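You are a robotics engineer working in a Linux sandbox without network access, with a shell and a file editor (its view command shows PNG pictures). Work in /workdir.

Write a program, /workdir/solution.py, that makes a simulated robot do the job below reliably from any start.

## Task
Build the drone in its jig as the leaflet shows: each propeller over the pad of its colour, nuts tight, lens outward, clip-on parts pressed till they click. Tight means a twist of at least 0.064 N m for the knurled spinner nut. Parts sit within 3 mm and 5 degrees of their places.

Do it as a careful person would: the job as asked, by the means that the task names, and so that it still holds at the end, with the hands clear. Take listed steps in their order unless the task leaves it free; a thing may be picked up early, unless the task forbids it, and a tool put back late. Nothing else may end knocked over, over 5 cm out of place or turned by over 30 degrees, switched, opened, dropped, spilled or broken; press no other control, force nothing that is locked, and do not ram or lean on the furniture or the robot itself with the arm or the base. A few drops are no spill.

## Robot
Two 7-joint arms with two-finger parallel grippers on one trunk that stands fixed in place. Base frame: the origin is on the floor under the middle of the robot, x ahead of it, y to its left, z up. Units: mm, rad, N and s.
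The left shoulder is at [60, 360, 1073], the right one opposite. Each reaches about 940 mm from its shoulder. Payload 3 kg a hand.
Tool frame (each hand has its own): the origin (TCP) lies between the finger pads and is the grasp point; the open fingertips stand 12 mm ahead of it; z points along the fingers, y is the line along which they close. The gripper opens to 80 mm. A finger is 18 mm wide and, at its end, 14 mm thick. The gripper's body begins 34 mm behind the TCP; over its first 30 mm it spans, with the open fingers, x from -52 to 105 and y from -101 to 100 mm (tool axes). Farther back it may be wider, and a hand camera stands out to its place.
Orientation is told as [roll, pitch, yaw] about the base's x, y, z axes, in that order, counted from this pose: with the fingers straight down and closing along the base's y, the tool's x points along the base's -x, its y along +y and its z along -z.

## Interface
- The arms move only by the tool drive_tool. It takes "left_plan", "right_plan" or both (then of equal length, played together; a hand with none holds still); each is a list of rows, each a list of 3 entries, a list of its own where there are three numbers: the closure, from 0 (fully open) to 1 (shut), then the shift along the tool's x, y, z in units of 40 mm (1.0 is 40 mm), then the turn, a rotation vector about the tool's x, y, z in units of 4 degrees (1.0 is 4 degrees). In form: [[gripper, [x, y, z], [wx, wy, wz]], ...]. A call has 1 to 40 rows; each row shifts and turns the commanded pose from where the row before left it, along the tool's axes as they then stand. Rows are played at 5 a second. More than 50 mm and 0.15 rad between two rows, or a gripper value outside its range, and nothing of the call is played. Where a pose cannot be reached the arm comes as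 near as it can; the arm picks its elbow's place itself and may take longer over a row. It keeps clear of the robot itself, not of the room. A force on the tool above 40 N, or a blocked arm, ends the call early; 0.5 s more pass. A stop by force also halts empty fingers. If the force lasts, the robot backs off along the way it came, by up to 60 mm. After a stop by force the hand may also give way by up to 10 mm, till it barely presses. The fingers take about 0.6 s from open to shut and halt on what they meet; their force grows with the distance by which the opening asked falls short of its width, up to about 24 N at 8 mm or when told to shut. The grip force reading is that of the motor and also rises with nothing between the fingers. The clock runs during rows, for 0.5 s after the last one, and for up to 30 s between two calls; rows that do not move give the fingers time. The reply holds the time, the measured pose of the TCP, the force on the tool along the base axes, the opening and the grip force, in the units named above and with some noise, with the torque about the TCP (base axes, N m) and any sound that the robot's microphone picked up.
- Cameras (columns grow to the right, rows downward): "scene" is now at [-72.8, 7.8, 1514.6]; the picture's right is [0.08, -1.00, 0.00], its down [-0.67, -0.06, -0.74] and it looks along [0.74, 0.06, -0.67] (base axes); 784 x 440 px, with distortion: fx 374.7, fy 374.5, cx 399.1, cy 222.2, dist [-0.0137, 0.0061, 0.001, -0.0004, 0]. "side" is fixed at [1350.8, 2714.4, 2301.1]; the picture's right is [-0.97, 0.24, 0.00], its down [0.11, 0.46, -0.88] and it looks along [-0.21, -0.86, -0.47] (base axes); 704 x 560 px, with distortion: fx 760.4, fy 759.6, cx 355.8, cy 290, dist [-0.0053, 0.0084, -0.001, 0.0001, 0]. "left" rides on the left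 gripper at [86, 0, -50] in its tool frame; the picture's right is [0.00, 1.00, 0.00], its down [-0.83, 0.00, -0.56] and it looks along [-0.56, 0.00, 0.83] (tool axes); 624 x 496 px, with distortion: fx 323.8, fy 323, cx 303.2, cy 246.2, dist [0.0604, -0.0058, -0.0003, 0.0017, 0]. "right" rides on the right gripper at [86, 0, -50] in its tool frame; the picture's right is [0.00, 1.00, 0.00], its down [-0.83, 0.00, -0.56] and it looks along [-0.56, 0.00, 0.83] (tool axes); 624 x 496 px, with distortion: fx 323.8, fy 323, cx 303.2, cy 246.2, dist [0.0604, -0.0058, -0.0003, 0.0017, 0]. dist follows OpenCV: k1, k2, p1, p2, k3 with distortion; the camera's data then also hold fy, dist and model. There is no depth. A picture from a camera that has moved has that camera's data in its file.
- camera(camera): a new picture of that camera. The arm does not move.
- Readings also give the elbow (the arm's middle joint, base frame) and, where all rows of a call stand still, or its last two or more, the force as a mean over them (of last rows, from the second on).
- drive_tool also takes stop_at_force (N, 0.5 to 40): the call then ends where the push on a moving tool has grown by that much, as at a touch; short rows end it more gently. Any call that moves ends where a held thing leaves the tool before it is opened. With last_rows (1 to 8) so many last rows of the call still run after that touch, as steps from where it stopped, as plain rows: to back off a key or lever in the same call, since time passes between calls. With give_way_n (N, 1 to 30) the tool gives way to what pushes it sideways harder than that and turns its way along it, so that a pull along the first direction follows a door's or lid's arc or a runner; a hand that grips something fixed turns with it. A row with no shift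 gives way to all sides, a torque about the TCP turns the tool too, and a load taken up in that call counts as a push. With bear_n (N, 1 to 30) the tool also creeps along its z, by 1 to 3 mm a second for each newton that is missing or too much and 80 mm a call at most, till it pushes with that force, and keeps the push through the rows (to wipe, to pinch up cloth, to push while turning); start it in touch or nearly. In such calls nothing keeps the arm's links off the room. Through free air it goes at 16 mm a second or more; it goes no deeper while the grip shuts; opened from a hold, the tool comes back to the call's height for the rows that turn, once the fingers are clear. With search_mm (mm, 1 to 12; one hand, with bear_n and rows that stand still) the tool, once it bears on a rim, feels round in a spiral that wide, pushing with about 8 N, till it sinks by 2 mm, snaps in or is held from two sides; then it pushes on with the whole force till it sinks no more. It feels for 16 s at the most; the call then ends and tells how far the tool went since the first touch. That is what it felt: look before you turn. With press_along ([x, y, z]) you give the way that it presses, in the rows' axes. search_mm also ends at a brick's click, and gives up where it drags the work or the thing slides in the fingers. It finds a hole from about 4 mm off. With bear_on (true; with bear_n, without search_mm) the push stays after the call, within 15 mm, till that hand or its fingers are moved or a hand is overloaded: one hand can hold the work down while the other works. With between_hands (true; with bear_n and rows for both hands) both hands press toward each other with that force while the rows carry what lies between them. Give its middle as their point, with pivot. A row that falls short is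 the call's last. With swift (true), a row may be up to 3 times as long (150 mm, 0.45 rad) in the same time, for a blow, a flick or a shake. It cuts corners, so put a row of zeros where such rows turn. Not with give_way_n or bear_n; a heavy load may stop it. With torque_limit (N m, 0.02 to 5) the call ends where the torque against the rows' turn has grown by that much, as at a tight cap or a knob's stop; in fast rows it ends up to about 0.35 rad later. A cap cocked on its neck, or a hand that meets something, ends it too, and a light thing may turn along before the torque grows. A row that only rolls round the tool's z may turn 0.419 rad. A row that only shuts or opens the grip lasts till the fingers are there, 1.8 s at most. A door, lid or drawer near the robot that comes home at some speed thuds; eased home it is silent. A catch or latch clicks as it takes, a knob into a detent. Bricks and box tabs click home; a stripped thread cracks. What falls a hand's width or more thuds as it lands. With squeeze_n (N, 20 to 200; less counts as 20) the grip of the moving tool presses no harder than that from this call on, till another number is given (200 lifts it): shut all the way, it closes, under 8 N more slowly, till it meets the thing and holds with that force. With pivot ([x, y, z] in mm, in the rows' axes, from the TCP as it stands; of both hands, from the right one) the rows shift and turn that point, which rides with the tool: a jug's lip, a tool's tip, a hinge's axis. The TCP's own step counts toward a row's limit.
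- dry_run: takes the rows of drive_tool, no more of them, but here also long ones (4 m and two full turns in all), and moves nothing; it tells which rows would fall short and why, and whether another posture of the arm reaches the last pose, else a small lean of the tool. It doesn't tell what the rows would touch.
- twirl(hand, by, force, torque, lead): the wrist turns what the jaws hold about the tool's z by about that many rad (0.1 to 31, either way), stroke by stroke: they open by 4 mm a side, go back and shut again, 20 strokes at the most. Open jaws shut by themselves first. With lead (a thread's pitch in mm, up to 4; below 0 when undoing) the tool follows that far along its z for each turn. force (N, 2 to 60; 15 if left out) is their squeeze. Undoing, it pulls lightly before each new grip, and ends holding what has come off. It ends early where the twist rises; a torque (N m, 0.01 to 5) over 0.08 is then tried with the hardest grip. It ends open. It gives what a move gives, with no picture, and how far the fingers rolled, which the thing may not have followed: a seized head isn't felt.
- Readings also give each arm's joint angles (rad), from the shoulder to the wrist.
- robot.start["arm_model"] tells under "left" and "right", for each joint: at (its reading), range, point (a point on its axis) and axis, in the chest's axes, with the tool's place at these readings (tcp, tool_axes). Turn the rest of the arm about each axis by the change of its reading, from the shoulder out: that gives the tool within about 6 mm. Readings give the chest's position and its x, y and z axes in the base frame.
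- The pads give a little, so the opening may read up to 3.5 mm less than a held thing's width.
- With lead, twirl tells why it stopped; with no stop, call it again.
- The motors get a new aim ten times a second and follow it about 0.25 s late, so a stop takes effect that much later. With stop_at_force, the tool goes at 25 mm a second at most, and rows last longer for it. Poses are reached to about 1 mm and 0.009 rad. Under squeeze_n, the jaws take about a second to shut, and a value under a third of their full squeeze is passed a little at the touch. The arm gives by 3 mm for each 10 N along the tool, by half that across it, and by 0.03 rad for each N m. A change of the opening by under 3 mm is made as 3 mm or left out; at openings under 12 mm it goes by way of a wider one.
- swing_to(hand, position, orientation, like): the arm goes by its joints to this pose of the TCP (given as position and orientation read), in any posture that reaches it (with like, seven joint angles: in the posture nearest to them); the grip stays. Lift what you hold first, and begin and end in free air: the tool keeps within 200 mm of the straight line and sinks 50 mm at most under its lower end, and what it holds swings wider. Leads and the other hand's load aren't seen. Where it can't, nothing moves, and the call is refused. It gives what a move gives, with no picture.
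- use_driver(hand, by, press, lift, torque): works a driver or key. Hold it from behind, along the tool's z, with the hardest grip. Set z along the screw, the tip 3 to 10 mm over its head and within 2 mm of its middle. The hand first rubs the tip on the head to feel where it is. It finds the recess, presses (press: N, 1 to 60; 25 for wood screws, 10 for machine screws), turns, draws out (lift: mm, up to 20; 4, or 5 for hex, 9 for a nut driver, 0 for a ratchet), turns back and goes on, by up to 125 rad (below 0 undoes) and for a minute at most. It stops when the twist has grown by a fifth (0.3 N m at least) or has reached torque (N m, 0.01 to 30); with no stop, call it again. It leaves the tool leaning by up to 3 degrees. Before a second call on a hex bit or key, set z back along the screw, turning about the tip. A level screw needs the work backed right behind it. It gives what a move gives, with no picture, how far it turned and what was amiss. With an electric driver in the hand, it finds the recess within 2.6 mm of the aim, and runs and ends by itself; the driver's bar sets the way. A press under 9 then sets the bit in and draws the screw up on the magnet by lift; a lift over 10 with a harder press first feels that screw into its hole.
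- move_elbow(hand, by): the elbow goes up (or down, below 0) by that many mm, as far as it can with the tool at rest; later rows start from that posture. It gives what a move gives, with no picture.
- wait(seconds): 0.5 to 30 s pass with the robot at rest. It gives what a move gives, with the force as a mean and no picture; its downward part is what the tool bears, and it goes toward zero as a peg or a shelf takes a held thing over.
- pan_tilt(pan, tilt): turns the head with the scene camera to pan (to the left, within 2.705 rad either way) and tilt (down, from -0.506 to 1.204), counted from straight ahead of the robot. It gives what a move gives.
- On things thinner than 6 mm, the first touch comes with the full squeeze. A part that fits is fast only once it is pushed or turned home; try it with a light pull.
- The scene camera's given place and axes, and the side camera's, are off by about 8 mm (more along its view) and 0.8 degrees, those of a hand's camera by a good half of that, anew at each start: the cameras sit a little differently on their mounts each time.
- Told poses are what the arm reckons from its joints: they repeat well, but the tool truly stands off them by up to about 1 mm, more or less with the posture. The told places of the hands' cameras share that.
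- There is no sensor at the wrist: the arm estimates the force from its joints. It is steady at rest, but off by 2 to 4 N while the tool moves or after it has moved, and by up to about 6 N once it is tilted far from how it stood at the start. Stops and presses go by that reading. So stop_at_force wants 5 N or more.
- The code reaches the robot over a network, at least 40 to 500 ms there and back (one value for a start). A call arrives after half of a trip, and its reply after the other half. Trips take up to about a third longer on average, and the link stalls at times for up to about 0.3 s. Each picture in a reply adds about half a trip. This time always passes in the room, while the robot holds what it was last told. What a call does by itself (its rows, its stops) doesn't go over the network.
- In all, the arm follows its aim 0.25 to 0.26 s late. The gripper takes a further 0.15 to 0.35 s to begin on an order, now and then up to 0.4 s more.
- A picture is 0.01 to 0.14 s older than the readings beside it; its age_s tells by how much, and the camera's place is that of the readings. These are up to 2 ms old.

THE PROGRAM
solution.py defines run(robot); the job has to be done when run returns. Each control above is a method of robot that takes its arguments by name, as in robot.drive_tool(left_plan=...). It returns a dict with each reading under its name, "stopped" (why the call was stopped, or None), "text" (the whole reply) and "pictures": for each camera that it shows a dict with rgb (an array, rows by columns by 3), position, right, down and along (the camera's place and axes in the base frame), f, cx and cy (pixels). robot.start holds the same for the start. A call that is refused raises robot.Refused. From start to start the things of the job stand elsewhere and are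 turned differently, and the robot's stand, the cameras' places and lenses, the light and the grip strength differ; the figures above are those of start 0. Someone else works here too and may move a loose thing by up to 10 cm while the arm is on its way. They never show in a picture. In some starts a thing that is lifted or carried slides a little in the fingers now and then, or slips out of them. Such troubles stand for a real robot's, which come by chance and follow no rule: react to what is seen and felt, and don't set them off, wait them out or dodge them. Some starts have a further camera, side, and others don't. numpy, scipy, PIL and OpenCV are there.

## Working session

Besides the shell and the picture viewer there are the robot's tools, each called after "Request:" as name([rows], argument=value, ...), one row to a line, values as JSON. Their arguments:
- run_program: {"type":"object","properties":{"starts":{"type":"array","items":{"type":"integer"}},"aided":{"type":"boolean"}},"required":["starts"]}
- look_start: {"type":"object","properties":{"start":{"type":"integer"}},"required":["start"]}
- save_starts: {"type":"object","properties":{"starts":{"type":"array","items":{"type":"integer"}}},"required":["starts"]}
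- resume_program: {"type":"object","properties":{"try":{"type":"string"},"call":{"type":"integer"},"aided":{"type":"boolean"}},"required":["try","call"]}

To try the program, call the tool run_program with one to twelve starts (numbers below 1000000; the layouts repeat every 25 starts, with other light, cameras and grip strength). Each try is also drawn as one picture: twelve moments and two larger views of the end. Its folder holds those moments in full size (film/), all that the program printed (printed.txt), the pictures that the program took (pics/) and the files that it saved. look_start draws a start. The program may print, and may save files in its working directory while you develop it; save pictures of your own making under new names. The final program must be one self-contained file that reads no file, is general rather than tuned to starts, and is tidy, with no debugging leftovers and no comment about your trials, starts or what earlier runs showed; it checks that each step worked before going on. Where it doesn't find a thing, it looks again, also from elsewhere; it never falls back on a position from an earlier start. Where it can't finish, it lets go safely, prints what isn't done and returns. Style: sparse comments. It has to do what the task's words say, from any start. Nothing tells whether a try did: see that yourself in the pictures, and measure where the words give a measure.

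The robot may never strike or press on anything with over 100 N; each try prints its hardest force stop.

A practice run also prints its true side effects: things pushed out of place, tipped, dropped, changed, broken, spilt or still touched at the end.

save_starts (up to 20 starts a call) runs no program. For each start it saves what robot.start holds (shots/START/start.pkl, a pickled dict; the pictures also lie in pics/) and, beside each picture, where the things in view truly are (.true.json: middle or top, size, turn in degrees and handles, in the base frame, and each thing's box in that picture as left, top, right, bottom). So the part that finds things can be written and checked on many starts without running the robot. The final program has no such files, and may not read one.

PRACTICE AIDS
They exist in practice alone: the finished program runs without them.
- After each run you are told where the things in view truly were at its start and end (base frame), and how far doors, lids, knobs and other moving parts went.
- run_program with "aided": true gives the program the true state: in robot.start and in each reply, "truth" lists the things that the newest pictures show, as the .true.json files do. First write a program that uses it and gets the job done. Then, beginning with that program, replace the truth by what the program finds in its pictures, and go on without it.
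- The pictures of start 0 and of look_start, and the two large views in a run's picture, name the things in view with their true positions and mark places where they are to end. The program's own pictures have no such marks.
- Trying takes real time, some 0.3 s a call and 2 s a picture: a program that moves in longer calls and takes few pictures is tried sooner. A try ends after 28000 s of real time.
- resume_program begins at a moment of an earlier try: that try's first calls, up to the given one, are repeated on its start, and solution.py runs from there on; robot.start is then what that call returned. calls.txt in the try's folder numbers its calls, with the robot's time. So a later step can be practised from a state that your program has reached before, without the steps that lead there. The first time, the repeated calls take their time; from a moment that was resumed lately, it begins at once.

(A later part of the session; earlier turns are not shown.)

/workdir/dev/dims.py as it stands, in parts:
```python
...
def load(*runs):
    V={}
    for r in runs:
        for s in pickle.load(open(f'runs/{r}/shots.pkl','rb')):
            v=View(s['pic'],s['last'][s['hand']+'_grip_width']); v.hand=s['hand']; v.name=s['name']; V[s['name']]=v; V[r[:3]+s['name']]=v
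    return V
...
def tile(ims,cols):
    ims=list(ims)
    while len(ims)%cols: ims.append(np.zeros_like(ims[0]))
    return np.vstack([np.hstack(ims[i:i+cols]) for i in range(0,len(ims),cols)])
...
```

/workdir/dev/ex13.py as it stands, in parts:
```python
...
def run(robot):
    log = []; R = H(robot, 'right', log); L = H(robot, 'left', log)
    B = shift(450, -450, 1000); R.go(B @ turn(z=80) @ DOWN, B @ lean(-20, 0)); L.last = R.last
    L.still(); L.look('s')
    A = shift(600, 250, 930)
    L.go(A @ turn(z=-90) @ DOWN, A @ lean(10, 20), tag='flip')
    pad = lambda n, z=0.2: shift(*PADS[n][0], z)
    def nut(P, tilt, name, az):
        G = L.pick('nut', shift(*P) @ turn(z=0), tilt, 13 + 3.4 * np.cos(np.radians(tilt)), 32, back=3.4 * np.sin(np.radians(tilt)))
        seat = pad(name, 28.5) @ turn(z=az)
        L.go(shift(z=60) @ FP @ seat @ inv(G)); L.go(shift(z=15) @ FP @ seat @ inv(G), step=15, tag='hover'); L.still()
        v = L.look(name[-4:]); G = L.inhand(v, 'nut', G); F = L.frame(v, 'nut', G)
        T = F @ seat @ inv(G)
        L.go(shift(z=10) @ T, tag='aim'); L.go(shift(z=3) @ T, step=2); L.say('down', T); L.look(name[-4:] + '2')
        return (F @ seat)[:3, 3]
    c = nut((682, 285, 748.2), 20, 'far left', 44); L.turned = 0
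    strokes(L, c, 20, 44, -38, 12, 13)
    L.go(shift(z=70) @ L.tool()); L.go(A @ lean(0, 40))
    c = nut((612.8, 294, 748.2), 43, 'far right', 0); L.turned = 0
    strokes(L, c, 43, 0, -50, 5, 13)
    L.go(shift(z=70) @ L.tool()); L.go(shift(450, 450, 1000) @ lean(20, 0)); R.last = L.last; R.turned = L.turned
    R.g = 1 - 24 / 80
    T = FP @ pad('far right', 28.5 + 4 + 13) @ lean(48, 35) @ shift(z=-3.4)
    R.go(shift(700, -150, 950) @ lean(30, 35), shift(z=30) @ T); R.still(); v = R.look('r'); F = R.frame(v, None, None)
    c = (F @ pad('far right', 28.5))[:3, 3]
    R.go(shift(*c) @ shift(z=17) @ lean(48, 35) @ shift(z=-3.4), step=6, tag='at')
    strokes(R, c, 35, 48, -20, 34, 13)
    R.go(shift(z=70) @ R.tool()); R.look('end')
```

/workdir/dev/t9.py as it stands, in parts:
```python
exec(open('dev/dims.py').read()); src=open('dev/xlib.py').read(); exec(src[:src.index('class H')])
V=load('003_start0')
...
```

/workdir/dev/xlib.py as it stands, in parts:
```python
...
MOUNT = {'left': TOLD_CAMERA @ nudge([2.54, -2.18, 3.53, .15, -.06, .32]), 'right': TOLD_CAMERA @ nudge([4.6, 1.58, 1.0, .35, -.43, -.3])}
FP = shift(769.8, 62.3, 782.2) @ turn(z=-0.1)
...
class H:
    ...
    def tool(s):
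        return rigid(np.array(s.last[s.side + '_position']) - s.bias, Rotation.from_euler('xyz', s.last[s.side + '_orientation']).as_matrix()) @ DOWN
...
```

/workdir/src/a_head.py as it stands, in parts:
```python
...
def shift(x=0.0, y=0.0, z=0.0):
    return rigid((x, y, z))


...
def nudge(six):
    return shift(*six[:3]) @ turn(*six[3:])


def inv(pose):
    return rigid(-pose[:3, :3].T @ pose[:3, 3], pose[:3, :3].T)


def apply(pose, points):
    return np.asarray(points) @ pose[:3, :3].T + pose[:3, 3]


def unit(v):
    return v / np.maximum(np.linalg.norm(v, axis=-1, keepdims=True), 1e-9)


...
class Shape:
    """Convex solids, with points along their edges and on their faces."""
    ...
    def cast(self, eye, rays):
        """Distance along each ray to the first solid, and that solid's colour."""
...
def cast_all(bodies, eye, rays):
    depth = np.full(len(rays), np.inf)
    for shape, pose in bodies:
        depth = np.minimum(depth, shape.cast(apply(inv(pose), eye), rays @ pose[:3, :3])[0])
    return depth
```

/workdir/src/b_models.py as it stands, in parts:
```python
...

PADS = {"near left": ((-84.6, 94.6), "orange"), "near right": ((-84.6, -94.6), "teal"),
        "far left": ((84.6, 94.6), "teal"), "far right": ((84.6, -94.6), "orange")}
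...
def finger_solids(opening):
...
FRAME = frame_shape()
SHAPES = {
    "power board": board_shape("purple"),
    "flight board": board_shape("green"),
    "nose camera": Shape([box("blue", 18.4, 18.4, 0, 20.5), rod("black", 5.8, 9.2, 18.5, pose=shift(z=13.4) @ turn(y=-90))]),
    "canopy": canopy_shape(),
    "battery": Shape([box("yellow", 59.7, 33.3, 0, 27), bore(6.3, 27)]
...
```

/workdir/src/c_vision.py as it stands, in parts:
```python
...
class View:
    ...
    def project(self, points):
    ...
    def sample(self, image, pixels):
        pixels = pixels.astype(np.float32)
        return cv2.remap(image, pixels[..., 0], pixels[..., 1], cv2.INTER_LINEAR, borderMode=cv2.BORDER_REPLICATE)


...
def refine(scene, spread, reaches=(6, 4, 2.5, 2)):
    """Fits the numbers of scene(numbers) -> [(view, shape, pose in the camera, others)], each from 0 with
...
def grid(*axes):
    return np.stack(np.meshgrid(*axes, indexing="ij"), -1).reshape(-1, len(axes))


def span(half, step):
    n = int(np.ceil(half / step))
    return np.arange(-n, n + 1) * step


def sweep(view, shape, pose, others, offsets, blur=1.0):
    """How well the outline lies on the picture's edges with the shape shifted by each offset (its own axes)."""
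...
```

Request:
run_program(starts=[0], aided=true)

```text
start 0: the program ran to its end; ended at 392 s after 184 calls; force stops 0; side effects: none; picture: runs/015_start0/film.png
truly, at the start (base frame, mm): motor middle [672.0, -139.0, 757.0], turned -83.0 degrees; propeller middle [626.0, 395.0, 760.0], turned -98.0 degrees; motor middle [680.0, -204.0, 757.0], turned -83.0 degrees; propeller middle [696.0, 386.0, 760.0], turned -98.0 degrees; motor middle [737.0, -132.0, 757.0], turned -83.0 degrees; propeller middle [765.0, 376.0, 760.0], turned -98.0 degrees; motor middle [745.0, -196.0, 757.0], turned -83.0 degrees; propeller middle [834.0, 367.0, 760.0], turned -98.0 degrees; power board middle [811.0, -123.0, 752.0], turned -83.0 degrees; flight board middle [820.0, -197.0, 752.0], turned -83.0 degrees; knurled spinner nut middle [613.0, 294.0, 758.0], turned -98.0 degrees; knurled spinner nut middle [682.0, 285.0, 758.0], turned -98.0 degrees; knurled spinner nut middle [751.0, 275.0, 758.0], turned -98.0 degrees; knurled spinner nut middle [821.0, 266.0, 758.0], turned -98.0 degrees; nose camera middle [689.0, -273.0, 758.0], turned -83.0 degrees; canopy middle [896.0, -116.0, 767.0], turned -83.0 degrees
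truly, at the end (base frame, mm): motor middle [672.0, -139.0, 757.0], turned -83.0 degrees; propeller middle [626.0, 396.0, 760.0], turned -98.0 degrees; motor middle [680.0, -204.0, 757.0], turned -83.0 degrees; propeller middle [696.0, 387.0, 760.0], turned -98.0 degrees; motor middle [737.0, -132.0, 757.0], turned -83.0 degrees; propeller middle [765.0, 377.0, 760.0], turned -98.0 degrees; motor middle [745.0, -196.0, 757.0], turned -83.0 degrees; propeller middle [834.0, 368.0, 760.0], turned -98.0 degrees; power board middle [811.0, -123.0, 752.0], turned -83.0 degrees; flight board middle [820.0, -197.0, 752.0], turned -83.0 degrees; knurled spinner nut middle [855.0, -33.0, 821.0], turned -101.0 degrees; knurled spinner nut middle [855.0, 157.0, 823.0], turned 36.0 degrees; knurled spinner nut middle [751.0, 276.0, 758.0], turned -98.0 degrees; knurled spinner nut middle [820.0, 267.0, 758.0], turned -98.0 degrees; nose camera middle [689.0, -273.0, 758.0], turned -83.0 degrees; canopy middle [896.0, -116.0, 767.0], turned -83.0 degrees
w 14.6 q [0.897, -0.459, 0.654, -1.96] None None
     back 326.5 e [-0.1  0.5 -0.6] [ 0.3 -0.2 -0.2] q [1.045, -0.476, 0.442, -3.559] None None
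24 1950 329.5 e [-0.3 -0.5  0.1] [-0.1 -0.1  0.3] F [0.4, -1.5, -1.9] T [0.3, -0.05, -0.14] w 15.2 q [0.899, -0.45, 0.66, -1.967] None None
     back 333.5 e [-0.1  0.3  0.4] [-0.  -0.3 -0.2] q [1.049, -0.476, 0.438, -3.55] None None
25 2018 336.5 e [-0.4 -0.7  0.7] [0.4 0.2 0.2] F [-0.6, -0.6, 0.3] T [0.0, -0.11, -0.29] w 14.6 q [0.915, -0.445, 0.639, -1.969] None None
     back 339.3 e [-0.4  0.4 -0.4] [-0.2 -0.2 -0.1] q [1.051, -0.463, 0.433, -3.555] None None
26 2086 342.3 e [ 0.4 -0.4 -0.2] [-0.1 -0.2  0.4] F [0.0, -0.3, -1.3] T [-0.18, 0.06, -0.24] w 15.2 q [0.887, -0.428, 0.661, -1.977] None None
     back 345.1 e [-0.3  0.9  0.8] [ 0.2 -0.2 -0.5] q [1.047, -0.459, 0.44, -3.571] None None
27 2154 348.1 e [-0.3 -0.7  0.1] [ 0.  -0.1  0.4] F [-0.7, -2.3, 0.3] T [0.05, 0.08, -0.07] w 14.6 q [0.902, -0.422, 0.651, -1.976] None None
     back 351.0 e [ 0.8 -0.  -1.7] [ 0.1 -0.3 -0.2] q [1.037, -0.487, 0.445, -3.553] None None
28 2222 354.0 e [-0.3  0.   0.9] [0.1 0.1 0.1] F [0.8, -2.4, -2.0] T [0.07, -0.1, -0.21] w 15.1 q [0.906, -0.408, 0.646, -1.984] None None
     back 357.8 e [ 0.6 -0.8 -0.3] [-0.2 -0.2  0.1] q [1.051, -0.483, 0.435, -3.545] None None
29 2290 360.8 e [ 0.3 -0.2  0.9] [ 0.2  0.2 -0.1] F [1.6, -2.5, -1.7] T [0.09, -0.04, -0.21] w 15.1 q [0.908, -0.4, 0.642, -1.99] None None
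     back 363.6 e [-0.9  0.7 -0.7] [-0.2 -0.1  0. ] q [1.059, -0.48, 0.428, -3.543] None None
30 2358 366.6 e [ 0.3 -0.1 -0.4] [ 0.2 -0.2 -0.1] F [0.4, -1.6, 0.5] T [0.0, -0.02, -0.4] w 15.1 q [0.899, -0.401, 0.651, -1.993] None None
     back 369.5 e [-0.6  0.2  0.1] [-0.3  0.  -0.2] q [1.061, -0.489, 0.426, -3.541] None None
31 2426 372.5 e [ 0.5 -0.2  0.8] [ 0.4 -0.1  0.3] F [-0.8, -2.1, 0.9] T [0.11, -0.17, -0.26] w 15.1 q [0.908, -0.396, 0.642, -1.99] None None
     back 376.6 e [-0.3  0.5 -0.1] [-0.4 -0.1  0.1] q [1.052, -0.473, 0.429, -3.545] None None
32 2494 379.8 e [ 0.2 -0.2  0.4] [-0.  -0.3 -0.2] F [0.5, -0.8, 1.1] T [-0.02, -0.11, -0.48] w 15.1 q [0.894, -0.391, 0.654, -2.0] None None
     back 383.5 e [-0.6  0.4 -0.5] [-0.2  0.2 -0.1] q [1.058, -0.475, 0.421, -3.548] None None
33 2562 386.3 e [-0.3 -0.1 -0.1] [-0.2 -0.1  0.2] F [-1.6, -0.3, -3.0] T [0.02, -0.03, -0.47] w 15.0 q [0.888, -0.449, 0.665, -1.972] None None
     back 390.5 e [ 0.3 -1.   0.1] [ 0.3  0.1 -0.2] q [1.049, -0.504, 0.44, -3.548] None None
```

```bash
cd /workdir; cat runs/015_start0/printed.txt | cut -c1-210
```

```text
flip p [600.4 250.7 930.5] e [0.4 0.7 0.5] [-0.  -0.   0.4] F [0.0, -0.3, -0.6] T [-0.02, -0.04, -0.05] w 80.0 0.2 q7 -2.342  
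over p [680.1 284.5 854.4] e [-0.7 -0.5  0. ] [-0.  -0.2 -0.2] F [0.8, -0.7, 1.3] T [-0.01, 0.07, 0.0] w 32.0 0.1 q7 -2.573  
at p [681.7 285.1 764.5] e [0.9 0.1 0.1] [-0.1  0.3  0.2] F [-0.1, -1.2, 0.2] T [0.09, -0.01, 0.07] w 32.0 0.0 q7 -2.435  
shut p [681.9 285.3 764.7]  F [0.2, -1.1, 0.0] T [0.06, -0.06, 0.02] w 15.1 24.4 q7 -2.447  
up p [681.1 285.7 864.5] e [-0.8  0.4 -0.2] [0.1 0.1 0. ] F [0.1, 0.5, -0.9] T [-0.1, 0.02, -0.05] w 15.1 24.1 q7 -2.601  
hover p [853.9 155.9 842. ] e [0.2 0.  0.1] [ 0.   0.3 -0.1] F [-0.6, -1.0, 0.7] T [0.07, -0.02, -0.03] w 15.1 24.5 q7 -1.857  
  inhand [-2.8  0.   0. ] [ 0.34 -0.04  0.08 -0.   -0.07  0.01] 0.77
  frame [-0.02 -0.62  1.11] [-0.02 -0.   -0.03] 0.84
aim p [855.9 156.8 837.7] e [ 0.4 -0.2 -0.2] [ 0.  -0.4 -0.2] F [-1.1, -0.6, 1.0] T [0.0, 0.03, 0.11] w 15.1 23.6 q7 -1.871  
down p [855.2 157.  831.5] e [-0.3 -0.   3.6] [-0.   0.4  0.4] F [-0.1, -1.0, 1.1] T [-0.02, -0.04, 0.11] w 15.1 23.8 q7 -1.866  
0 82 30.2 e [ 0.5 -0.2 -0.7] [-0.4 -0.   0.2] F [2.1, -1.8, -0.2] T [-0.01, 0.0, 0.06] w 15.0 q [1.145, -0.485, 0.674, -3.412] None None
     back 34.1 e [-0.6 -1.   0.3] [-0.  -0.2 -0.4] q [0.911, -0.417, 0.948, -1.847] None None
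1 164 37.9 e [-0.1  0.3  0.3] [ 0.3 -0.2  0.3] F [0.0, -1.6, 0.9] T [0.08, -0.06, 0.06] w 15.2 q [1.155, -0.475, 0.663, -3.407] None None
     back 41.1 e [-0.  -0.8 -0.1] [ 0.1 -0.1 -0.3] q [0.901, -0.4, 0.951, -1.855] None None
2 246 44.3 e [-0.   1.   0.1] [ 0.  -0.   0.4] F [0.8, -2.3, 0.9] T [0.01, -0.04, 0.06] w 15.2 q [1.155, -0.489, 0.665, -3.409] None None
     back 47.8 e [-0.5 -0.5 -0.7] [-0.  -0.2 -0.4] q [0.915, -0.379, 0.939, -1.861] None None
3 328 51.2 e [-0.   0.4  0.1] [-0.2 -0.   0.5] F [-2.5, -1.5, 1.6] T [0.22, 0.1, 0.12] w 15.0 q [1.152, -0.468, 0.665, -3.421] None None
     back 54.6 e [ 0.5 -0.4  0.6] [ 0.  -0.  -0.7] q [0.902, -0.398, 0.948, -1.847] None None
4 410 58.2 e [-0.4  0.1  0.6] [-0.1 -0.1  0.8] F [0.2, -2.3, 4.3] T [0.06, 0.11, -0.08] w 14.6 q [1.152, -0.485, 0.67, -3.419] None None
     back 62.5 e [-0.4 -0.4  0.2] [ 0.2 -0.2 -0.2] q [0.906, -0.377, 0.948, -1.864] None None
5 492 65.9 e [ 0.4 -0.4  0.4] [0.1 0.2 0.6] F [-0.2, -1.3, -0.6] T [0.05, -0.1, 0.03] w 14.6 q [1.154, -0.469, 0.66, -3.419] None None
     back 69.4 e [ 0.2 -0.4  0. ] [ 0.1 -0.3 -0.1] q [0.899, -0.396, 0.953, -1.862] None None
6 574 72.6 e [-0.3  0.9  0.1] [ 0.2 -0.   0.3] F [0.6, -3.1, 0.5] T [0.1, -0.01, 0.13] w 15.0 q [1.159, -0.454, 0.656, -3.421] None None
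     back 75.7 e [-1.  -1.2 -0.8] [ 0.1 -0.1 -0.3] q [0.913, -0.382, 0.941, -1.857] None None
7 656 78.9 e [0.3 0.6 0.3] [ 0.1 -0.1  0.3] F [-2.4, -2.9, 0.2] T [0.13, -0.14, 0.16] w 15.2 q [1.15, -0.473, 0.665, -3.414] None None
     back 82.1 e [-0.1 -0.4 -0.4] [ 0.1 -0.5 -0.4] q [0.899, -0.394, 0.951, -1.859] None None
8 738 85.8 e [0.4 0.9 0.8] [0.2 0.2 0.6] F [-1.1, -3.4, -1.0] T [0.23, -0.14, 0.14] w 15.2 q [1.159, -0.459, 0.651, -3.423] None None
     back 90.0 e [-0.4 -0.1 -0.6] [ 0.3 -0.1  0. ] q [0.901, -0.384, 0.951, -1.864] None None
9 820 93.2 e [-0.3  0.1  0. ] [-0.1  0.3  0.2] F [1.2, -0.7, 0.1] T [0.03, 0.11, 0.03] w 15.0 q [1.159, -0.475, 0.654, -3.41] None None
     back 97.5 e [-0.2 -0.1  0.6] [ 0. -0. -0.] q [0.913, -0.37, 0.937, -1.868] None None
10 902 100.7 e [ 0.4 -0.2  0.6] [ 0.1 -0.   0.3] F [0.7, -1.3, 3.7] T [-0.04, 0.1, 0.04] w 14.6 q [1.148, -0.461, 0.661, -3.417] None None
     back 104.8 e [ 0.1 -0.8  0.1] [ 0.  -0.1 -0.1] q [0.906, -0.389, 0.944, -1.861] None None
11 984 108.0 e [-0.1  0.5  0.5] [0.1 0.2 0.4] F [0.8, -2.1, 1.5] T [0.03, 0.11, 0.01] w 14.7 q [1.159, -0.445, 0.651, -3.43] None None
     back 112.0 e [-0.1  0.3  0. ] [ 0.4 -0.2 -0. ] q [0.899, -0.374, 0.951, -1.869] None None
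over p [610.  294.8 854.6] e [-0.5  0.8  0.9] [-0.  -0.1  0.2] F [0.8, -2.0, 1.3] T [0.2, 0.04, 0.19] w 31.7 0.0 q7 -0.34  
at p [610.5 294.6 764.7] e [-0.   0.6  1. ] [0.  0.5 0.1] F [1.1, -1.1, 5.2] T [0.05, 0.16, 0.27] w 31.5 0.2 q7 -0.267  
shut p [609.9 293.8 764.6]  F [1.3, -3.3, 5.1] T [0.1, 0.18, 0.12] w 15.0 23.2 q7 -0.269  
up p [610.  294.9 863.3] e [ 0.1  1.1 -1.3] [ 0.1 -0.1  0. ] F [1.3, -1.6, 0.3] T [0.15, 0.0, 0.16] w 15.0 24.5 q7 -0.37  
hover p [851.5 -33.7 841.2] e [-0.4 -1.2  0. ] [ 0.   0.1 -0.1] F [0.7, -0.4, 1.3] T [0.03, 0.12, 0.01] w 15.0 23.8 q7 -2.011  
  inhand [-1.2  0.   0. ] [ 0.14 -0.07  0.06 -0.01 -0.02  0.01] 0.77
  frame [ 0.14 -0.56  0.48] [-0.   -0.03  0.01] 0.73
aim p [853.4 -32.6 836.3] e [ 0.3  0.3 -0.4] [ 0.  -0.3 -0.2] F [-0.8, -2.3, 2.0] T [0.08, 0.04, 0.27] w 15.0 23.6 q7 -2.035  
down p [853.1 -33.1 831.5] e [-0.  -0.2  4.8] [-0.1 -0.   0.4] F [0.2, -1.2, 4.9] T [0.08, 0.19, 0.33] w 15.1 24.1 q7 -2.037  
0 50 138.4 e [ 0.2 -0.7 -0.1] [0.2 0.1 0.1] F [1.8, -6.3, 3.7] T [0.13, -0.14, 0.01] w 15.0 q [0.866, -0.737, 0.393, -3.503] None None
     back 142.2 e [-0.3  0.8 -0.9] [-0.3 -0.3  0.2] q [0.831, -0.88, 0.471, -2.033] None None
1 100 144.8 e [-0.   0.3 -1.5] [ 0.1  0.2 -0.1] F [1.2, -3.2, -0.4] T [0.03, -0.04, 0.05] w 14.7 q [0.862, -0.724, 0.391, -3.508] None None
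     back 147.2 e [ 0.3 -0.4  1.7] [ 0.2 -0.2 -0.4] q [0.824, -0.862, 0.476, -2.028] None None
2 150 149.8 e [0.1 0.5 0.7] [-0.1  0.1  0.5] F [1.3, -4.1, 3.7] T [0.09, 0.0, -0.05] w 14.6 q [0.866, -0.714, 0.396, -3.529] None None
     back 152.9 e [ 0.7  0.1 -0.3] [ 0.1 -0.2 -0. ] q [0.824, -0.852, 0.473, -2.04] None None
3 200 155.6 e [-0.4 -0.2  0.5] [ 0.1 -0.   0.3] F [3.2, -4.2, 0.2] T [0.19, -0.03, 0.01] w 14.6 q [0.874, -0.714, 0.389, -3.513] None None
     back 158.9 e [-0.4  0.1  0.5] [-0.1 -0.2 -0.4] q [0.838, -0.84, 0.459, -2.032] None None
4 250 161.5 e [ 0.5 -0.1  0.8] [ 0.2 -0.   0.4] F [0.6, -5.2, 1.6] T [0.16, -0.1, 0.14] w 14.8 q [0.866, -0.702, 0.391, -3.522] None None
     back 165.1 e [-0.4 -0.   0.5] [-0.2 -0.3 -0.4] q [0.834, -0.829, 0.459, -2.039] None None
  frame [-0.07  0.95 -0.16] [-0.08  0.07  0.07] 0.74
at p [852.8 -33.  830.3] e [-0.2 -0.2 -0. ] [-0.2 -0.1  0.1] F [-3.3, 1.2, 0.3] T [0.04, -0.04, -0.64] w 24.4 0.0 q7 -3.552  
0 318 182.2 e [0.2 0.3 0.1] [ 0.3  0.1 -0.2] F [-1.5, 0.0, -2.1] T [-0.09, -0.15, -0.47] w 15.1 q [0.909, -0.438, 0.649, -1.981] None None
     back 186.0 e [-0.8  0.2  0.5] [-0.  -0.3  0. ] q [1.061, -0.494, 0.442, -3.54] None None
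1 386 189.0 e [-0.2 -0.4  0.7] [0.2 0.1 0.2] F [-2.0, -0.3, 0.7] T [0.0, -0.13, -0.23] w 14.8 q [0.908, -0.473, 0.656, -1.962] None None
     back 191.8 e [ 0.2 -0.4 -1.4] [ 0.  -0.  -0.2] q [1.054, -0.517, 0.44, -3.534] None None
2 454 194.8 e [0.1 0.2 0.2] [ 0.  -0.2  0.3] F [-0.4, 0.5, -2.0] T [-0.2, -0.03, -0.31] w 15.0 q [0.897, -0.454, 0.665, -1.969] None None
     back 197.8 e [-0.2  0.4  0.4] [-0.3  0.  -0.3] q [1.058, -0.513, 0.436, -3.533] None None
3 522 200.8 e [-0.4 -0.3  0.2] [-0.  -0.4  0.3] F [-0.4, -1.9, 0.2] T [0.14, -0.12, -0.19] w 15.0 q [0.902, -0.436, 0.663, -1.979] None None
     back 203.7 e [-0.  -0.1 -0.3] [-0.1  0.1 -0.2] q [1.056, -0.501, 0.435, -3.541] None None
4 590 206.9 e [-0.2 -0.6 -0.3] [-0.  -0.1 -0.2] F [0.3, -2.3, -0.2] T [0.28, -0.08, -0.17] w 15.1 q [0.901, -0.483, 0.665, -1.965] None None
     back 210.6 e [0.5 0.2 0.3] [ 0.   0.  -0.4] q [1.049, -0.525, 0.447, -3.534] None None
5 658 213.6 e [ 0.1 -0.4  0.4] [-0.1 -0.3  0.4] F [2.2, -1.8, -0.5] T [0.05, -0.07, -0.47] w 14.6 q [0.899, -0.454, 0.667, -1.97] None None
     back 216.6 e [-0.9  0.6 -0.9] [ 0.2 -0.2 -0.4] q [1.056, -0.511, 0.443, -3.54] None None
6 726 219.6 e [-0.3  0.2 -0.2] [-0.1 -0.2  0.4] F [-0.8, -0.4, -2.4] T [0.03, -0.25, -0.31] w 15.2 q [0.899, -0.443, 0.665, -1.97] None None
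     back 222.5 e [ 0.6 -0.6  0.6] [-0.   0.  -0.3] q [1.054, -0.506, 0.44, -3.543] None None
7 794 225.5 e [-0.1 -0.3  0.4] [-0.1  0.1  0.2] F [0.4, -0.5, 0.1] T [-0.06, 0.06, -0.21] w 14.6 q [0.908, -0.426, 0.653, -1.977] None None
     back 228.3 e [-0.3  1.  -0.2] [ 0.1  0.  -0. ] q [1.056, -0.489, 0.436, -3.545] None None
8 862 231.3 e [-0.  -0.8 -0.3] [-0.5  0.   0.3] F [0.0, -2.1, 0.3] T [0.25, -0.03, -0.24] w 15.2 q [0.901, -0.422, 0.663, -1.977] None None
     back 235.0 e [-0.6  0.7  0.8] [-0.1 -0.1 -0.3] q [1.061, -0.492, 0.435, -3.543] None None
9 930 238.0 e [ 0.2 -1.1  0.3] [0.1 0.  0.1] F [-2.1, -0.8, 0.8] T [0.06, -0.27, -0.18] w 14.6 q [0.908, -0.412, 0.649, -1.988] None None
     back 241.0 e [ 0.2  0.2 -0.8] [-0.3 -0.1  0.1] q [1.054, -0.482, 0.431, -3.54] None None
10 998 244.0 e [-0.2  0.3  0.2] [ 0.3 -0.2 -0.2] F [0.0, -0.8, -1.9] T [-0.09, -0.07, -0.31] w 15.2 q [0.909, -0.403, 0.646, -1.998] None None
     back 246.9 e [-0.7  0.4  0. ] [ 0.3 -0.1 -0.1] q [1.056, -0.476, 0.44, -3.555] None None
11 1066 250.0 e [ 0.2 -0.7 -0.5] [-0.1  0.3  0.5] F [-0.8, -0.6, -2.2] T [-0.01, -0.18, -0.28] w 14.6 q [0.908, -0.394, 0.648, -1.981] None None
     back 253.0 e [0.3 0.  1. ] [ 0.1 -0.2 -0.4] q [1.052, -0.468, 0.438, -3.56] None None
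12 1134 256.0 e [-0.1 -0.9  0.4] [0.  0.  0.4] F [1.1, -3.6, 0.4] T [0.08, -0.17, -0.16] w 15.2 q [0.909, -0.436, 0.653, -1.972] None None
     back 259.7 e [-0.5 -0.3  0.7] [ 0.2 -0.1  0.1] q [1.056, -0.49, 0.442, -3.543] None None
13 1202 262.8 e [0.7 0.1 0.3] [ 0.  -0.1 -0. ] F [-2.1, -1.0, 0.3] T [-0.02, -0.16, -0.2] w 14.6 q [0.89, -0.421, 0.66, -1.988] None None
     back 265.7 e [-0.4 -0.4 -1. ] [-0.2  0.  -0.5] q [1.056, -0.496, 0.431, -3.547] None None
14 1270 268.8 e [-0.1 -0.1  0. ] [-0.  -0.2  0.3] F [-2.5, -1.2, -1.3] T [0.07, -0.11, -0.21] w 15.2 q [0.894, -0.469, 0.665, -1.965] None None
     back 271.7 e [0.1 0.2 0.2] [-0.3  0.   0.1] q [1.056, -0.483, 0.431, -3.541] None None
15 1338 274.6 e [0.1 0.  0.5] [ 0.2 -0.2 -0.2] F [0.2, -0.6, -0.8] T [-0.07, 0.23, -0.06] w 14.4 q [0.897, -0.457, 0.66, -1.977] None None
     back 277.9 e [ 0.2 -0.  -0.7] [-0.3 -0.1  0. ] q [1.054, -0.476, 0.429, -3.545] None None
16 1406 280.9 e [-0.4  0.1 -0.4] [ 0.  -0.3  0.1] F [-0.8, -1.1, -1.2] T [0.12, -0.02, -0.37] w 15.2 q [0.897, -0.442, 0.661, -1.979] None None
     back 284.6 e [-0.6 -0.9 -0.3] [-0.   0.1 -0.6] q [1.058, -0.511, 0.433, -3.545] None None
17 1474 287.4 e [-0.2 -0.1  0.3] [-0.1 -0.1  0.6] F [-0.5, -2.9, -1.8] T [0.24, -0.19, -0.04] w 14.6 q [0.895, -0.435, 0.661, -1.97] None None
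     back 290.1 e [-0.3  1.  -0. ] [ 0.1 -0.3 -0.6] q [1.045, -0.497, 0.445, -3.55] None None
18 1542 293.2 e [ 0.9 -0.6  0.7] [0.2 0.  0.5] F [0.0, -0.4, -1.2] T [0.04, -0.18, -0.39] w 15.2 q [0.897, -0.408, 0.649, -1.983] None None
     back 296.2 e [-1.1  0.8 -0.8] [-0.  -0.2 -0.2] q [1.054, -0.48, 0.433, -3.547] None None
19 1610 299.2 e [ 0.7 -0.6  0.4] [-0.1 -0.1  0.2] F [-2.0, 0.0, -0.9] T [-0.01, -0.23, -0.34] w 14.6 q [0.888, -0.403, 0.661, -1.99] None None
     back 302.0 e [-0.4  0.1  0.5] [ 0.  -0.2 -0.2] q [1.051, -0.478, 0.44, -3.555] None None
20 1678 304.8 e [-0.3 -0.   0.3] [0.1 0.  0.4] F [0.2, -1.1, 1.7] T [-0.03, -0.07, -0.32] w 15.2 q [0.899, -0.449, 0.656, -1.967] None None
     back 308.5 e [-0.1 -0.3  0.6] [-0.2 -0.2 -0.2] q [1.051, -0.508, 0.44, -3.536] None None
21 1746 311.8 e [ 0.2 -0.1  0.8] [ 0.2 -0.1  0.1] F [-1.6, -0.1, -1.4] T [-0.14, -0.36, -0.23] w 14.6 q [0.901, -0.421, 0.651, -1.984] None None
     back 314.8 e [-0.2  0.4 -0.9] [-0.1 -0.1 -0.1] q [1.049, -0.492, 0.436, -3.543] None None
22 1814 317.8 e [-0.2 -0.5  0.4] [-0.3 -0.1  0.2] F [-0.5, -0.8, -0.6] T [0.3, 0.09, -0.27] w 15.2 q [0.895, -0.466, 0.667, -1.965] None None
     back 320.5 e [-0.7  0.3  0.1] [ 0.2  0.1 -0.3] q [1.054, -0.487, 0.435, -3.557] None None
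23 1882 323.5 e [ 0.7 -0.7  0.1] [0.2 0.2 0.5] F [-1.9, -0.2, -1.2] T [0.03, -0.35, -0.29] w 14.6 q [0.897, -0.459, 0.654, -1.96] None None
     back 326.5 e [-0.1  0.5 -0.6] [ 0.3 -0.2 -0.2] q [1.045, -0.476, 0.442, -3.559] None None
24 1950 329.5 e [-0.3 -0.5  0.1] [-0.1 -0.1  0.3] F [0.4, -1.5, -1.9] T [0.3, -0.05, -0.14] w 15.2 q [0.899, -0.45, 0.66, -1.967] None None
     back 333.5 e [-0.1  0.3  0.4] [-0.  -0.3 -0.2] q [1.049, -0.476, 0.438, -3.55] None None
25 2018 336.5 e [-0.4 -0.7  0.7] [0.4 0.2 0.2] F [-0.6, -0.6, 0.3] T [0.0, -0.11, -0.29] w 14.6 q [0.915, -0.445, 0.639, -1.969] None None
     back 339.3 e [-0.4  0.4 -0.4] [-0.2 -0.2 -0.1] q [1.051, -0.463, 0.433, -3.555] None None
26 2086 342.3 e [ 0.4 -0.4 -0.2] [-0.1 -0.2  0.4] F [0.0, -0.3, -1.3] T [-0.18, 0.06, -0.24] w 15.2 q [0.887, -0.428, 0.661, -1.977] None None
     back 345.1 e [-0.3  0.9  0.8] [ 0.2 -0.2 -0.5] q [1.047, -0.459, 0.44, -3.571] None None
27 2154 348.1 e [-0.3 -0.7  0.1] [ 0.  -0.1  0.4] F [-0.7, -2.3, 0.3] T [0.05, 0.08, -0.07] w 14.6 q [0.902, -0.422, 0.651, -1.976] None None
     back 351.0 e [ 0.8 -0.  -1.7] [ 0.1 -0.3 -0.2] q [1.037, -0.487, 0.445, -3.553] None None
28 2222 354.0 e [-0.3  0.   0.9] [0.1 0.1 0.1] F [0.8, -2.4, -2.0] T [0.07, -0.1, -0.21] w 15.1 q [0.906, -0.408, 0.646, -1.984] None None
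     back 357.8 e [ 0.6 -0.8 -0.3] [-0.2 -0.2  0.1] q [1.051, -0.483, 0.435, -3.545] None None
29 2290 360.8 e [ 0.3 -0.2  0.9] [ 0.2  0.2 -0.1] F [1.6, -2.5, -1.7] T [0.09, -0.04, -0.21] w 15.1 q [0.908, -0.4, 0.642, -1.99] None None
     back 363.6 e [-0.9  0.7 -0.7] [-0.2 -0.1  0. ] q [1.059, -0.48, 0.428, -3.543] None None
30 2358 366.6 e [ 0.3 -0.1 -0.4] [ 0.2 -0.2 -0.1] F [0.4, -1.6, 0.5] T [0.0, -0.02, -0.4] w 15.1 q [0.899, -0.401, 0.651, -1.993] None None
     back 369.5 e [-0.6  0.2  0.1] [-0.3  0.  -0.2] q [1.061, -0.489, 0.426, -3.541] None None
31 2426 372.5 e [ 0.5 -0.2  0.8] [ 0.4 -0.1  0.3] F [-0.8, -2.1, 0.9] T [0.11, -0.17, -0.26] w 15.1 q [0.908, -0.396, 0.642, -1.99] None None
     back 376.6 e [-0.3  0.5 -0.1] [-0.4 -0.1  0.1] q [1.052, -0.473, 0.429, -3.545] None None
32 2494 379.8 e [ 0.2 -0.2  0.4] [-0.  -0.3 -0.2] F [0.5, -0.8, 1.1] T [-0.02, -0.11, -0.48] w 15.1 q [0.894, -0.391, 0.654, -2.0] None None
     back 383.5 e [-0.6  0.4 -0.5] [-0.2  0.2 -0.1] q [1.058, -0.475, 0.421, -3.548] None None
33 2562 386.3 e [-0.3 -0.1 -0.1] [-0.2 -0.1  0.2] F [-1.6, -0.3, -3.0] T [0.02, -0.03, -0.47] w 15.0 q [0.888, -0.449, 0.665, -1.972] None None
     back 390.5 e [ 0.3 -1.   0.1] [ 0.3  0.1 -0.2] q [1.049, -0.504, 0.44, -3.548] None None
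```

```bash
cd /workdir
cat > dev/t10.py <<'EOF'
exec(open('dev/dims.py').read()); src=open('dev/xlib.py').read(); exec(src[:src.index('class H')])
V=load('015_start0','014_start0')
ims=[]
N=SHAPES['nut']
def facets(v,pose,oth):
    a=np.radians(np.arange(0,360,2.5)); out=[]
    eye=inv(pose)[:3,3]; res=[]
    for z in (0,12.1):
        r=np.arange(6.6,9.0,.05)
        pts=np.stack([r[None]*np.cos(a)[:,None],r[None]*np.sin(a)[:,None],np.full((len(a),len(r)),z)],-1)
        mid=pts[:,-1]; d=np.linalg.norm(mid-eye,axis=1); rays=unit(mid-eye)
        vis=np.minimum(N.cast(eye,rays)[0],cast_all([(s,inv(pose)@p) for s,p in oth],eye,rays))>d-.5
        prof=v.sample(v.smooth,v.project(apply(pose,pts)))
        g=np.linalg.norm(prof[:,2:]-prof[:,:-2],axis=2)**3
        rad=(g*r[1:-1]).sum(1)/g.sum(1); w=np.minimum(g.max(1)**(1/3),4)*vis
        sm=np.convolve(np.r_[rad[-6:],rad,rad[:5]],np.ones(12)/12,'valid')
        e=np.clip(rad-sm,-.25,.25)
        res.append((w*e*np.exp(12j*a)).sum()/max(w.sum(),1e-6))
    return res
for n,v in V.items():
    if not (n.startswith('015') and '_' in n or n.startswith('014k')): continue
    pad='far left' if 'l20' in n else 'near left' if '014' in n else 'far right'
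    c=inv(MOUNT[v.hand]); f=Shape(finger_solids(v.opening)); P=c@inv(v.tool)@FP@shift(*PADS[pad][0],30.5)
    offs=grid(span(4,.4),span(4,.4),span(2,1)); P=P@shift(*offs[sweep(v,N,P,[(f,c)],offs).argmax()])
    x,q=refine(lambda x:[(v,N,P@shift(*x),[(f,c)])],[2,2,2],(3,2,2)); P=P@shift(*x)
    r=facets(v,P,[(f,c)])
    print(n,round(q,2),np.round((inv(FP)@v.tool@inv(c)@P)[:3,3],1),[(round(abs(z),3),round(np.degrees(np.angle(z))/12%30,1)) for z in r])
    p=v.project(apply(P,np.array([0,0,10.]))).astype(int); ims.append(cv2.resize(v.rgb[p[1]-45:p[1]+45,p[0]-45:p[0]+45,::-1][::-1,::-1],None,fx=3,fy=3,interpolation=cv2.INTER_CUBIC))
cv2.imwrite('v/a.png',tile(ims,7))
EOF
python3 dev/t10.py
```

```text
015l20_0 0.88 [84.  94.8 34. ] [(np.float64(0.035), np.float64(29.1)), (np.float64(0.021), np.float64(28.8))]
015l20_4 0.94 [84.1 94.  33.4] [(np.float64(0.039), np.float64(29.6)), (np.float64(0.03), np.float64(28.5))]
015l20_8 0.95 [85.3 94.6 33. ] [(np.float64(0.035), np.float64(27.4)), (np.float64(0.035), np.float64(27.8))]
015l20_9 0.97 [85.6 93.3 33.1] [(np.float64(0.078), np.float64(4.8)), (np.float64(0.028), np.float64(0.5))]
015l20_10 0.96 [85.6 93.4 32.8] [(np.float64(0.041), np.float64(10.5)), (np.float64(0.003), np.float64(29.9))]
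015l20_11 0.93 [85.1 94.2 32.8] [(np.float64(0.021), np.float64(20.6)), (np.float64(0.036), np.float64(28.0))]
015l43_0 0.88 [ 84.2 -94.8  33.7] [(np.float64(0.033), np.float64(16.6)), (np.float64(0.02), np.float64(22.5))]
015l43_2 0.87 [ 84.7 -95.2  33.4] [(np.float64(0.035), np.float64(29.2)), (np.float64(0.031), np.float64(29.3))]
015l43_3 0.86 [ 84.2 -95.1  33.4] [(np.float64(0.032), np.float64(17.0)), (np.float64(0.017), np.float64(26.1))]
015l43_4 0.89 [ 84.8 -94.9  33.5] [(np.float64(0.04), np.float64(23.9)), (np.float64(0.023), np.float64(25.2))]
015r35_0 0.91 [ 85.5 -93.4  33.2] [(np.float64(0.054), np.float64(16.1)), (np.float64(0.026), np.float64(20.7))]
015r35_4 0.92 [ 85.  -94.   32.8] [(np.float64(0.067), np.float64(16.8)), (np.float64(0.024), np.float64(19.7))]
015r35_8 0.86 [ 84.7 -93.7  32.6] [(np.float64(0.057), np.float64(11.5)), (np.float64(0.009), np.float64(22.7))]
015r35_12 0.81 [ 84.7 -93.9  32.2] [(np.float64(0.04), np.float64(9.0)), (np.float64(0.016), np.float64(22.0))]
015r35_16 0.86 [ 84.9 -93.7  31.8] [(np.float64(0.051), np.float64(12.2)), (np.float64(0.013), np.float64(21.7))]
015r35_20 0.89 [ 85.2 -93.7  31.2] [(np.float64(0.057), np.float64(11.5)), (np.float64(0.014), np.float64(24.4))]
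015r35_24 0.84 [ 84.9 -94.   30.1] [(np.float64(0.03), np.float64(8.3)), (np.float64(0.018), np.float64(26.4))]
015r35_28 0.89 [ 84.9 -93.8  29.9] [(np.float64(0.023), np.float64(7.8)), (np.float64(0.018), np.float64(27.6))]
015r35_31 0.84 [ 85.1 -93.8  30.8] [(np.float64(0.025), np.float64(8.3)), (np.float64(0.019), np.float64(26.1))]
015r35_32 0.9 [ 84.8 -93.9  29.5] [(np.float64(0.012), np.float64(8.2)), (np.float64(0.01), np.float64(1.2))]
015r35_33 0.89 [ 85.1 -94.6  29.4] [(np.float64(0.013), np.float64(4.0)), (np.float64(0.017), np.float64(25.2))]
014k2 0.93 [-85.7  93.6  32.7] [(np.float64(0.056), np.float64(20.6)), (np.float64(0.071), np.float64(6.4))]
014k5 0.95 [-86.   93.1  31.5] [(np.float64(0.056), np.float64(27.4)), (np.float64(0.067), np.float64(9.7))]
014k8 0.94 [-85.5  93.3  29.9] [(np.float64(0.05), np.float64(27.7)), (np.float64(0.041), np.float64(9.1))]
014k11 0.95 [-84.8  93.7  29.7] [(np.float64(0.06), np.float64(19.0)), (np.float64(0.047), np.float64(7.9))]
```

View /workdir/v/a.png

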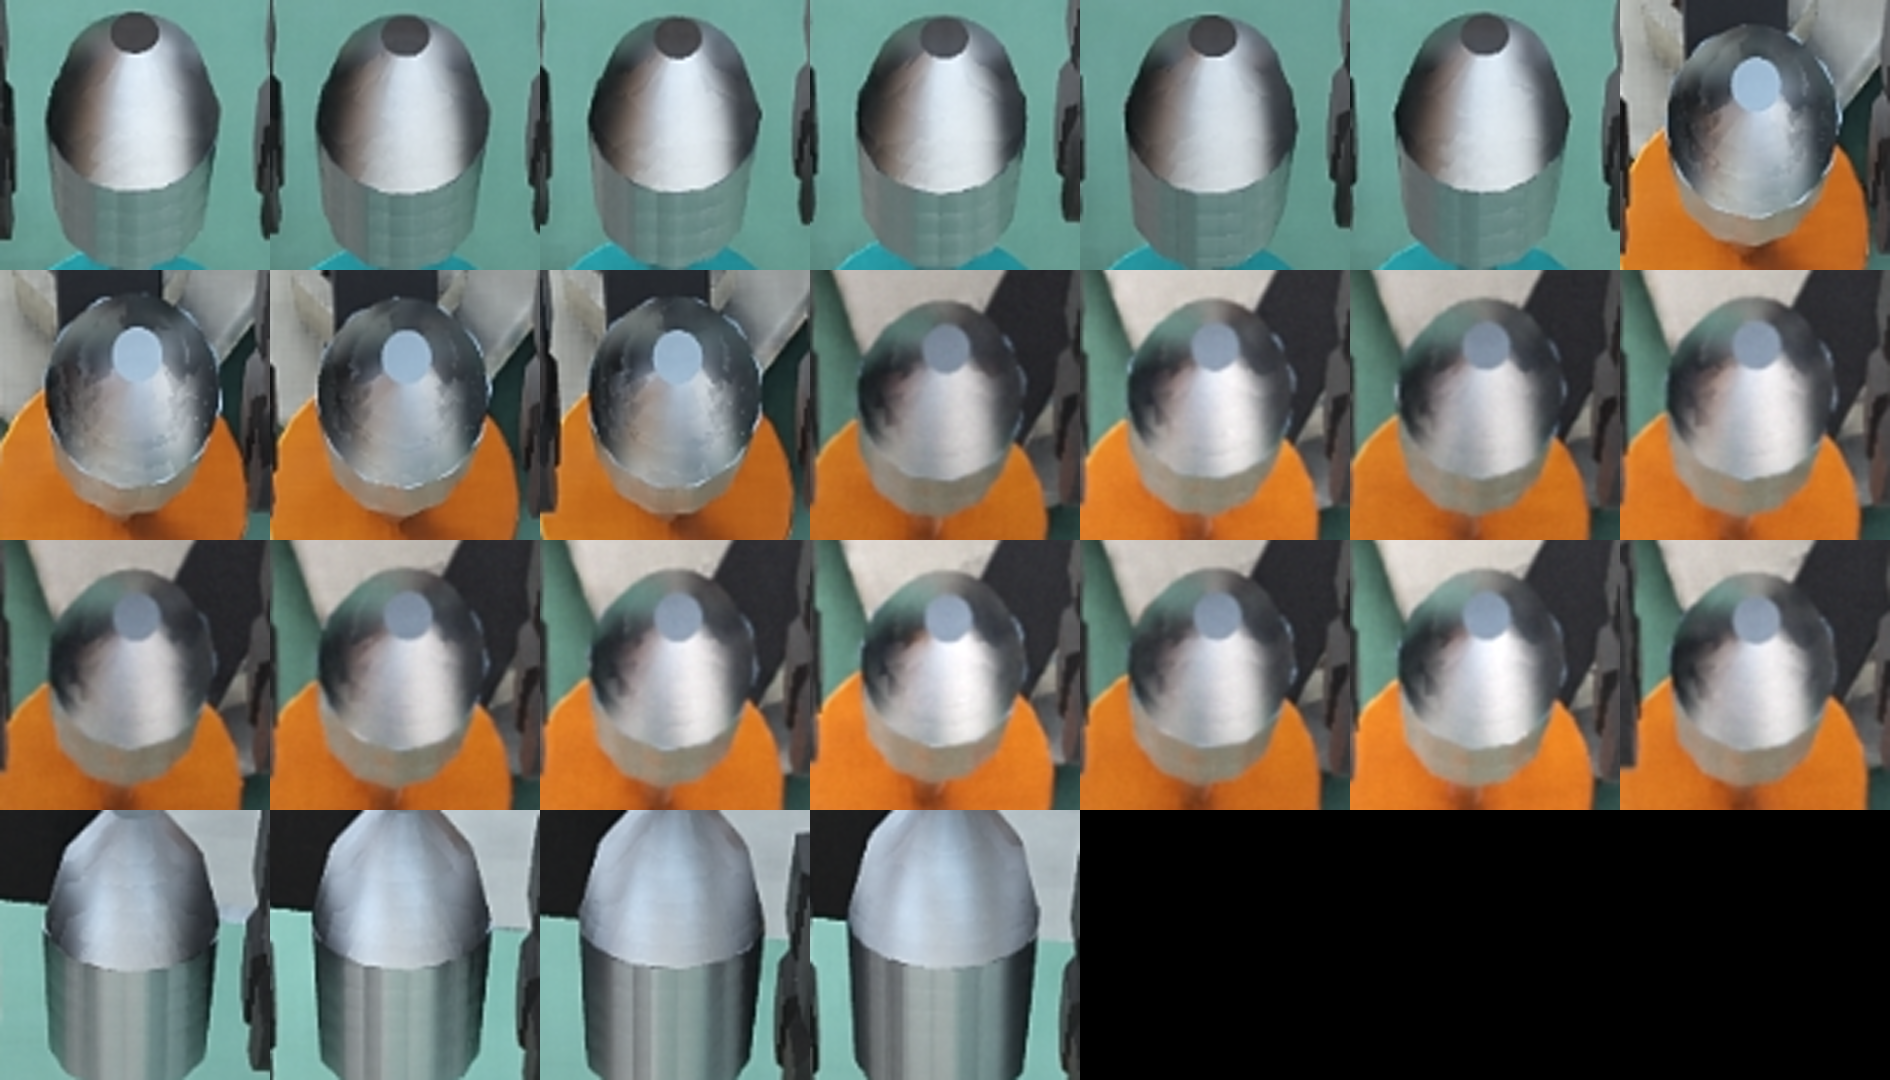

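```bash
cd /workdir; cat > dev/t10.py <<'EOF'
exec(open('dev/dims.py').read()); src=open('dev/xlib.py').read(); exec(src[:src.index('class H')])
V=load('015_start0','014_start0')
N=SHAPES['nut']
for n,v in V.items():
    if not (n.startswith('015') and '_' in n or n.startswith('014k')): continue
    pad='far left' if 'l20' in n else 'near left' if '014' in n else 'far right'
    c=inv(MOUNT[v.hand]); f=Shape(finger_solids(v.opening)); W=c@inv(v.tool); S=shift(*PADS[pad][0],30.5)
    offs=grid(span(4,.4),span(4,.4),[0]); F=FP@shift(*offs[sweep(v,FRAME,W@FP,[(f,c),(N,W@FP@S)],offs).argmax()])
    offs=grid([0],[0],span(4,.2)); S=S@shift(*offs[sweep(v,N,W@F@S,[(f,c)],offs).argmax()])
    out=[]
    for sp in ([1,1,1,.02,.02,.3,2],[1,1,.05,.02,.02,.3,2]):
        x,q=refine(lambda x:[(v,N,W@F@nudge(x[:6])@S@shift(z=x[6]),[(f,c)]),(v,FRAME,W@F@nudge(x[:6]),[(f,c),(N,W@F@S)])],sp,(3,2,2))
        out+=[round(q,2),np.round((inv(FP)@F@nudge(x[:6]))[:3,3],2),round(S[2,3]+x[6]-28.5,2)]
    print(n,*out)
EOF
python3 dev/t10.py
```

```text
015l20_0 0.68 [ 0.03 -0.41  1.4 ] 4.65 0.47 [-0.65 -0.68  0.  ] 5.82
015l20_4 0.7 [-0.31 -0.87  1.25] 3.86 0.48 [-0.98 -1.06  0.  ] 4.98
015l20_8 0.69 [ 0.61 -0.05  1.39] 3.02 0.51 [-0.18 -0.4   0.  ] 3.55
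015l20_9 0.7 [ 0.21 -0.8   1.47] 2.64 0.48 [-0.8  -1.41  0.  ] 2.55
015l20_10 0.71 [ 0.33 -0.72  1.45] 2.38 0.51 [-0.74 -1.1   0.  ] 2.52
015l20_11 0.7 [ 0.36 -0.45  1.41] 2.5 0.5 [-0.4  -0.86  0.  ] 2.99
015l43_0 0.93 [-0.27 -0.45  0.23] 5.73 0.93 [-0.3  -0.43  0.  ] 5.86
015l43_2 0.94 [ 0.15 -0.72  0.26] 5.11 0.93 [ 0.15 -0.69  0.  ] 5.23
015l43_3 0.93 [-0.3  -0.75  0.09] 5.58 0.92 [-0.31 -0.75  0.  ] 5.66
015l43_4 0.95 [ 0.31 -0.41  0.25] 5.4 0.96 [ 0.31 -0.38  0.  ] 5.57
015r35_0 0.8 [ 0.16  1.24 -0.27] 2.8 0.82 [ 0.23  1.22 -0.  ] 2.71
015r35_4 0.82 [ 0.03  0.57 -0.17] 3.65 0.84 [ 0.07  0.52 -0.  ] 3.62
015r35_8 0.81 [-0.38  0.97 -0.09] 3.04 0.81 [-0.36  0.96 -0.  ] 2.97
015r35_12 0.81 [-0.46  0.83  0.03] 2.47 0.82 [-0.47  0.85 -0.  ] 2.45
015r35_16 0.8 [-0.47  1.06  0.03] 1.46 0.8 [-0.49  1.09  0.  ] 1.44
015r35_20 0.83 [0.03 1.02 0.47] 0.96 0.8 [-0.09  1.    0.  ] 1.2
015r35_24 0.86 [-0.06  0.77  0.22] 0.36 0.85 [-0.11  0.75 -0.  ] 0.5
015r35_28 0.84 [-0.21  1.04  0.36] -0.53 0.83 [-0.29  1.01 -0.  ] -0.35
015r35_31 0.78 [-0.39  1.12  0.25] -0.1 0.77 [-0.45  1.11  0.  ] 0.01
015r35_32 0.82 [-0.29  0.86  0.26] -0.42 0.81 [-0.36  0.86  0.  ] -0.29
015r35_33 0.82 [0.09 0.12 0.08] -0.24 0.81 [0.06 0.13 0.  ] -0.21
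014k2 0.78 [-0.55 -0.86  1.11] 3.28 0.49 [-1.1  -1.85  0.  ] 3.95
014k5 0.76 [-0.87 -1.31  1.39] 1.74 0.56 [-2.   -1.65  0.  ] 2.39
014k8 0.72 [-0.76 -1.14  1.19] 0.15 0.6 [-1.89 -1.32  0.  ] 0.82
014k11 0.71 [-0.39 -1.14  1.19] -0.0 0.62 [-1.47 -1.31  0.  ] 0.52
```

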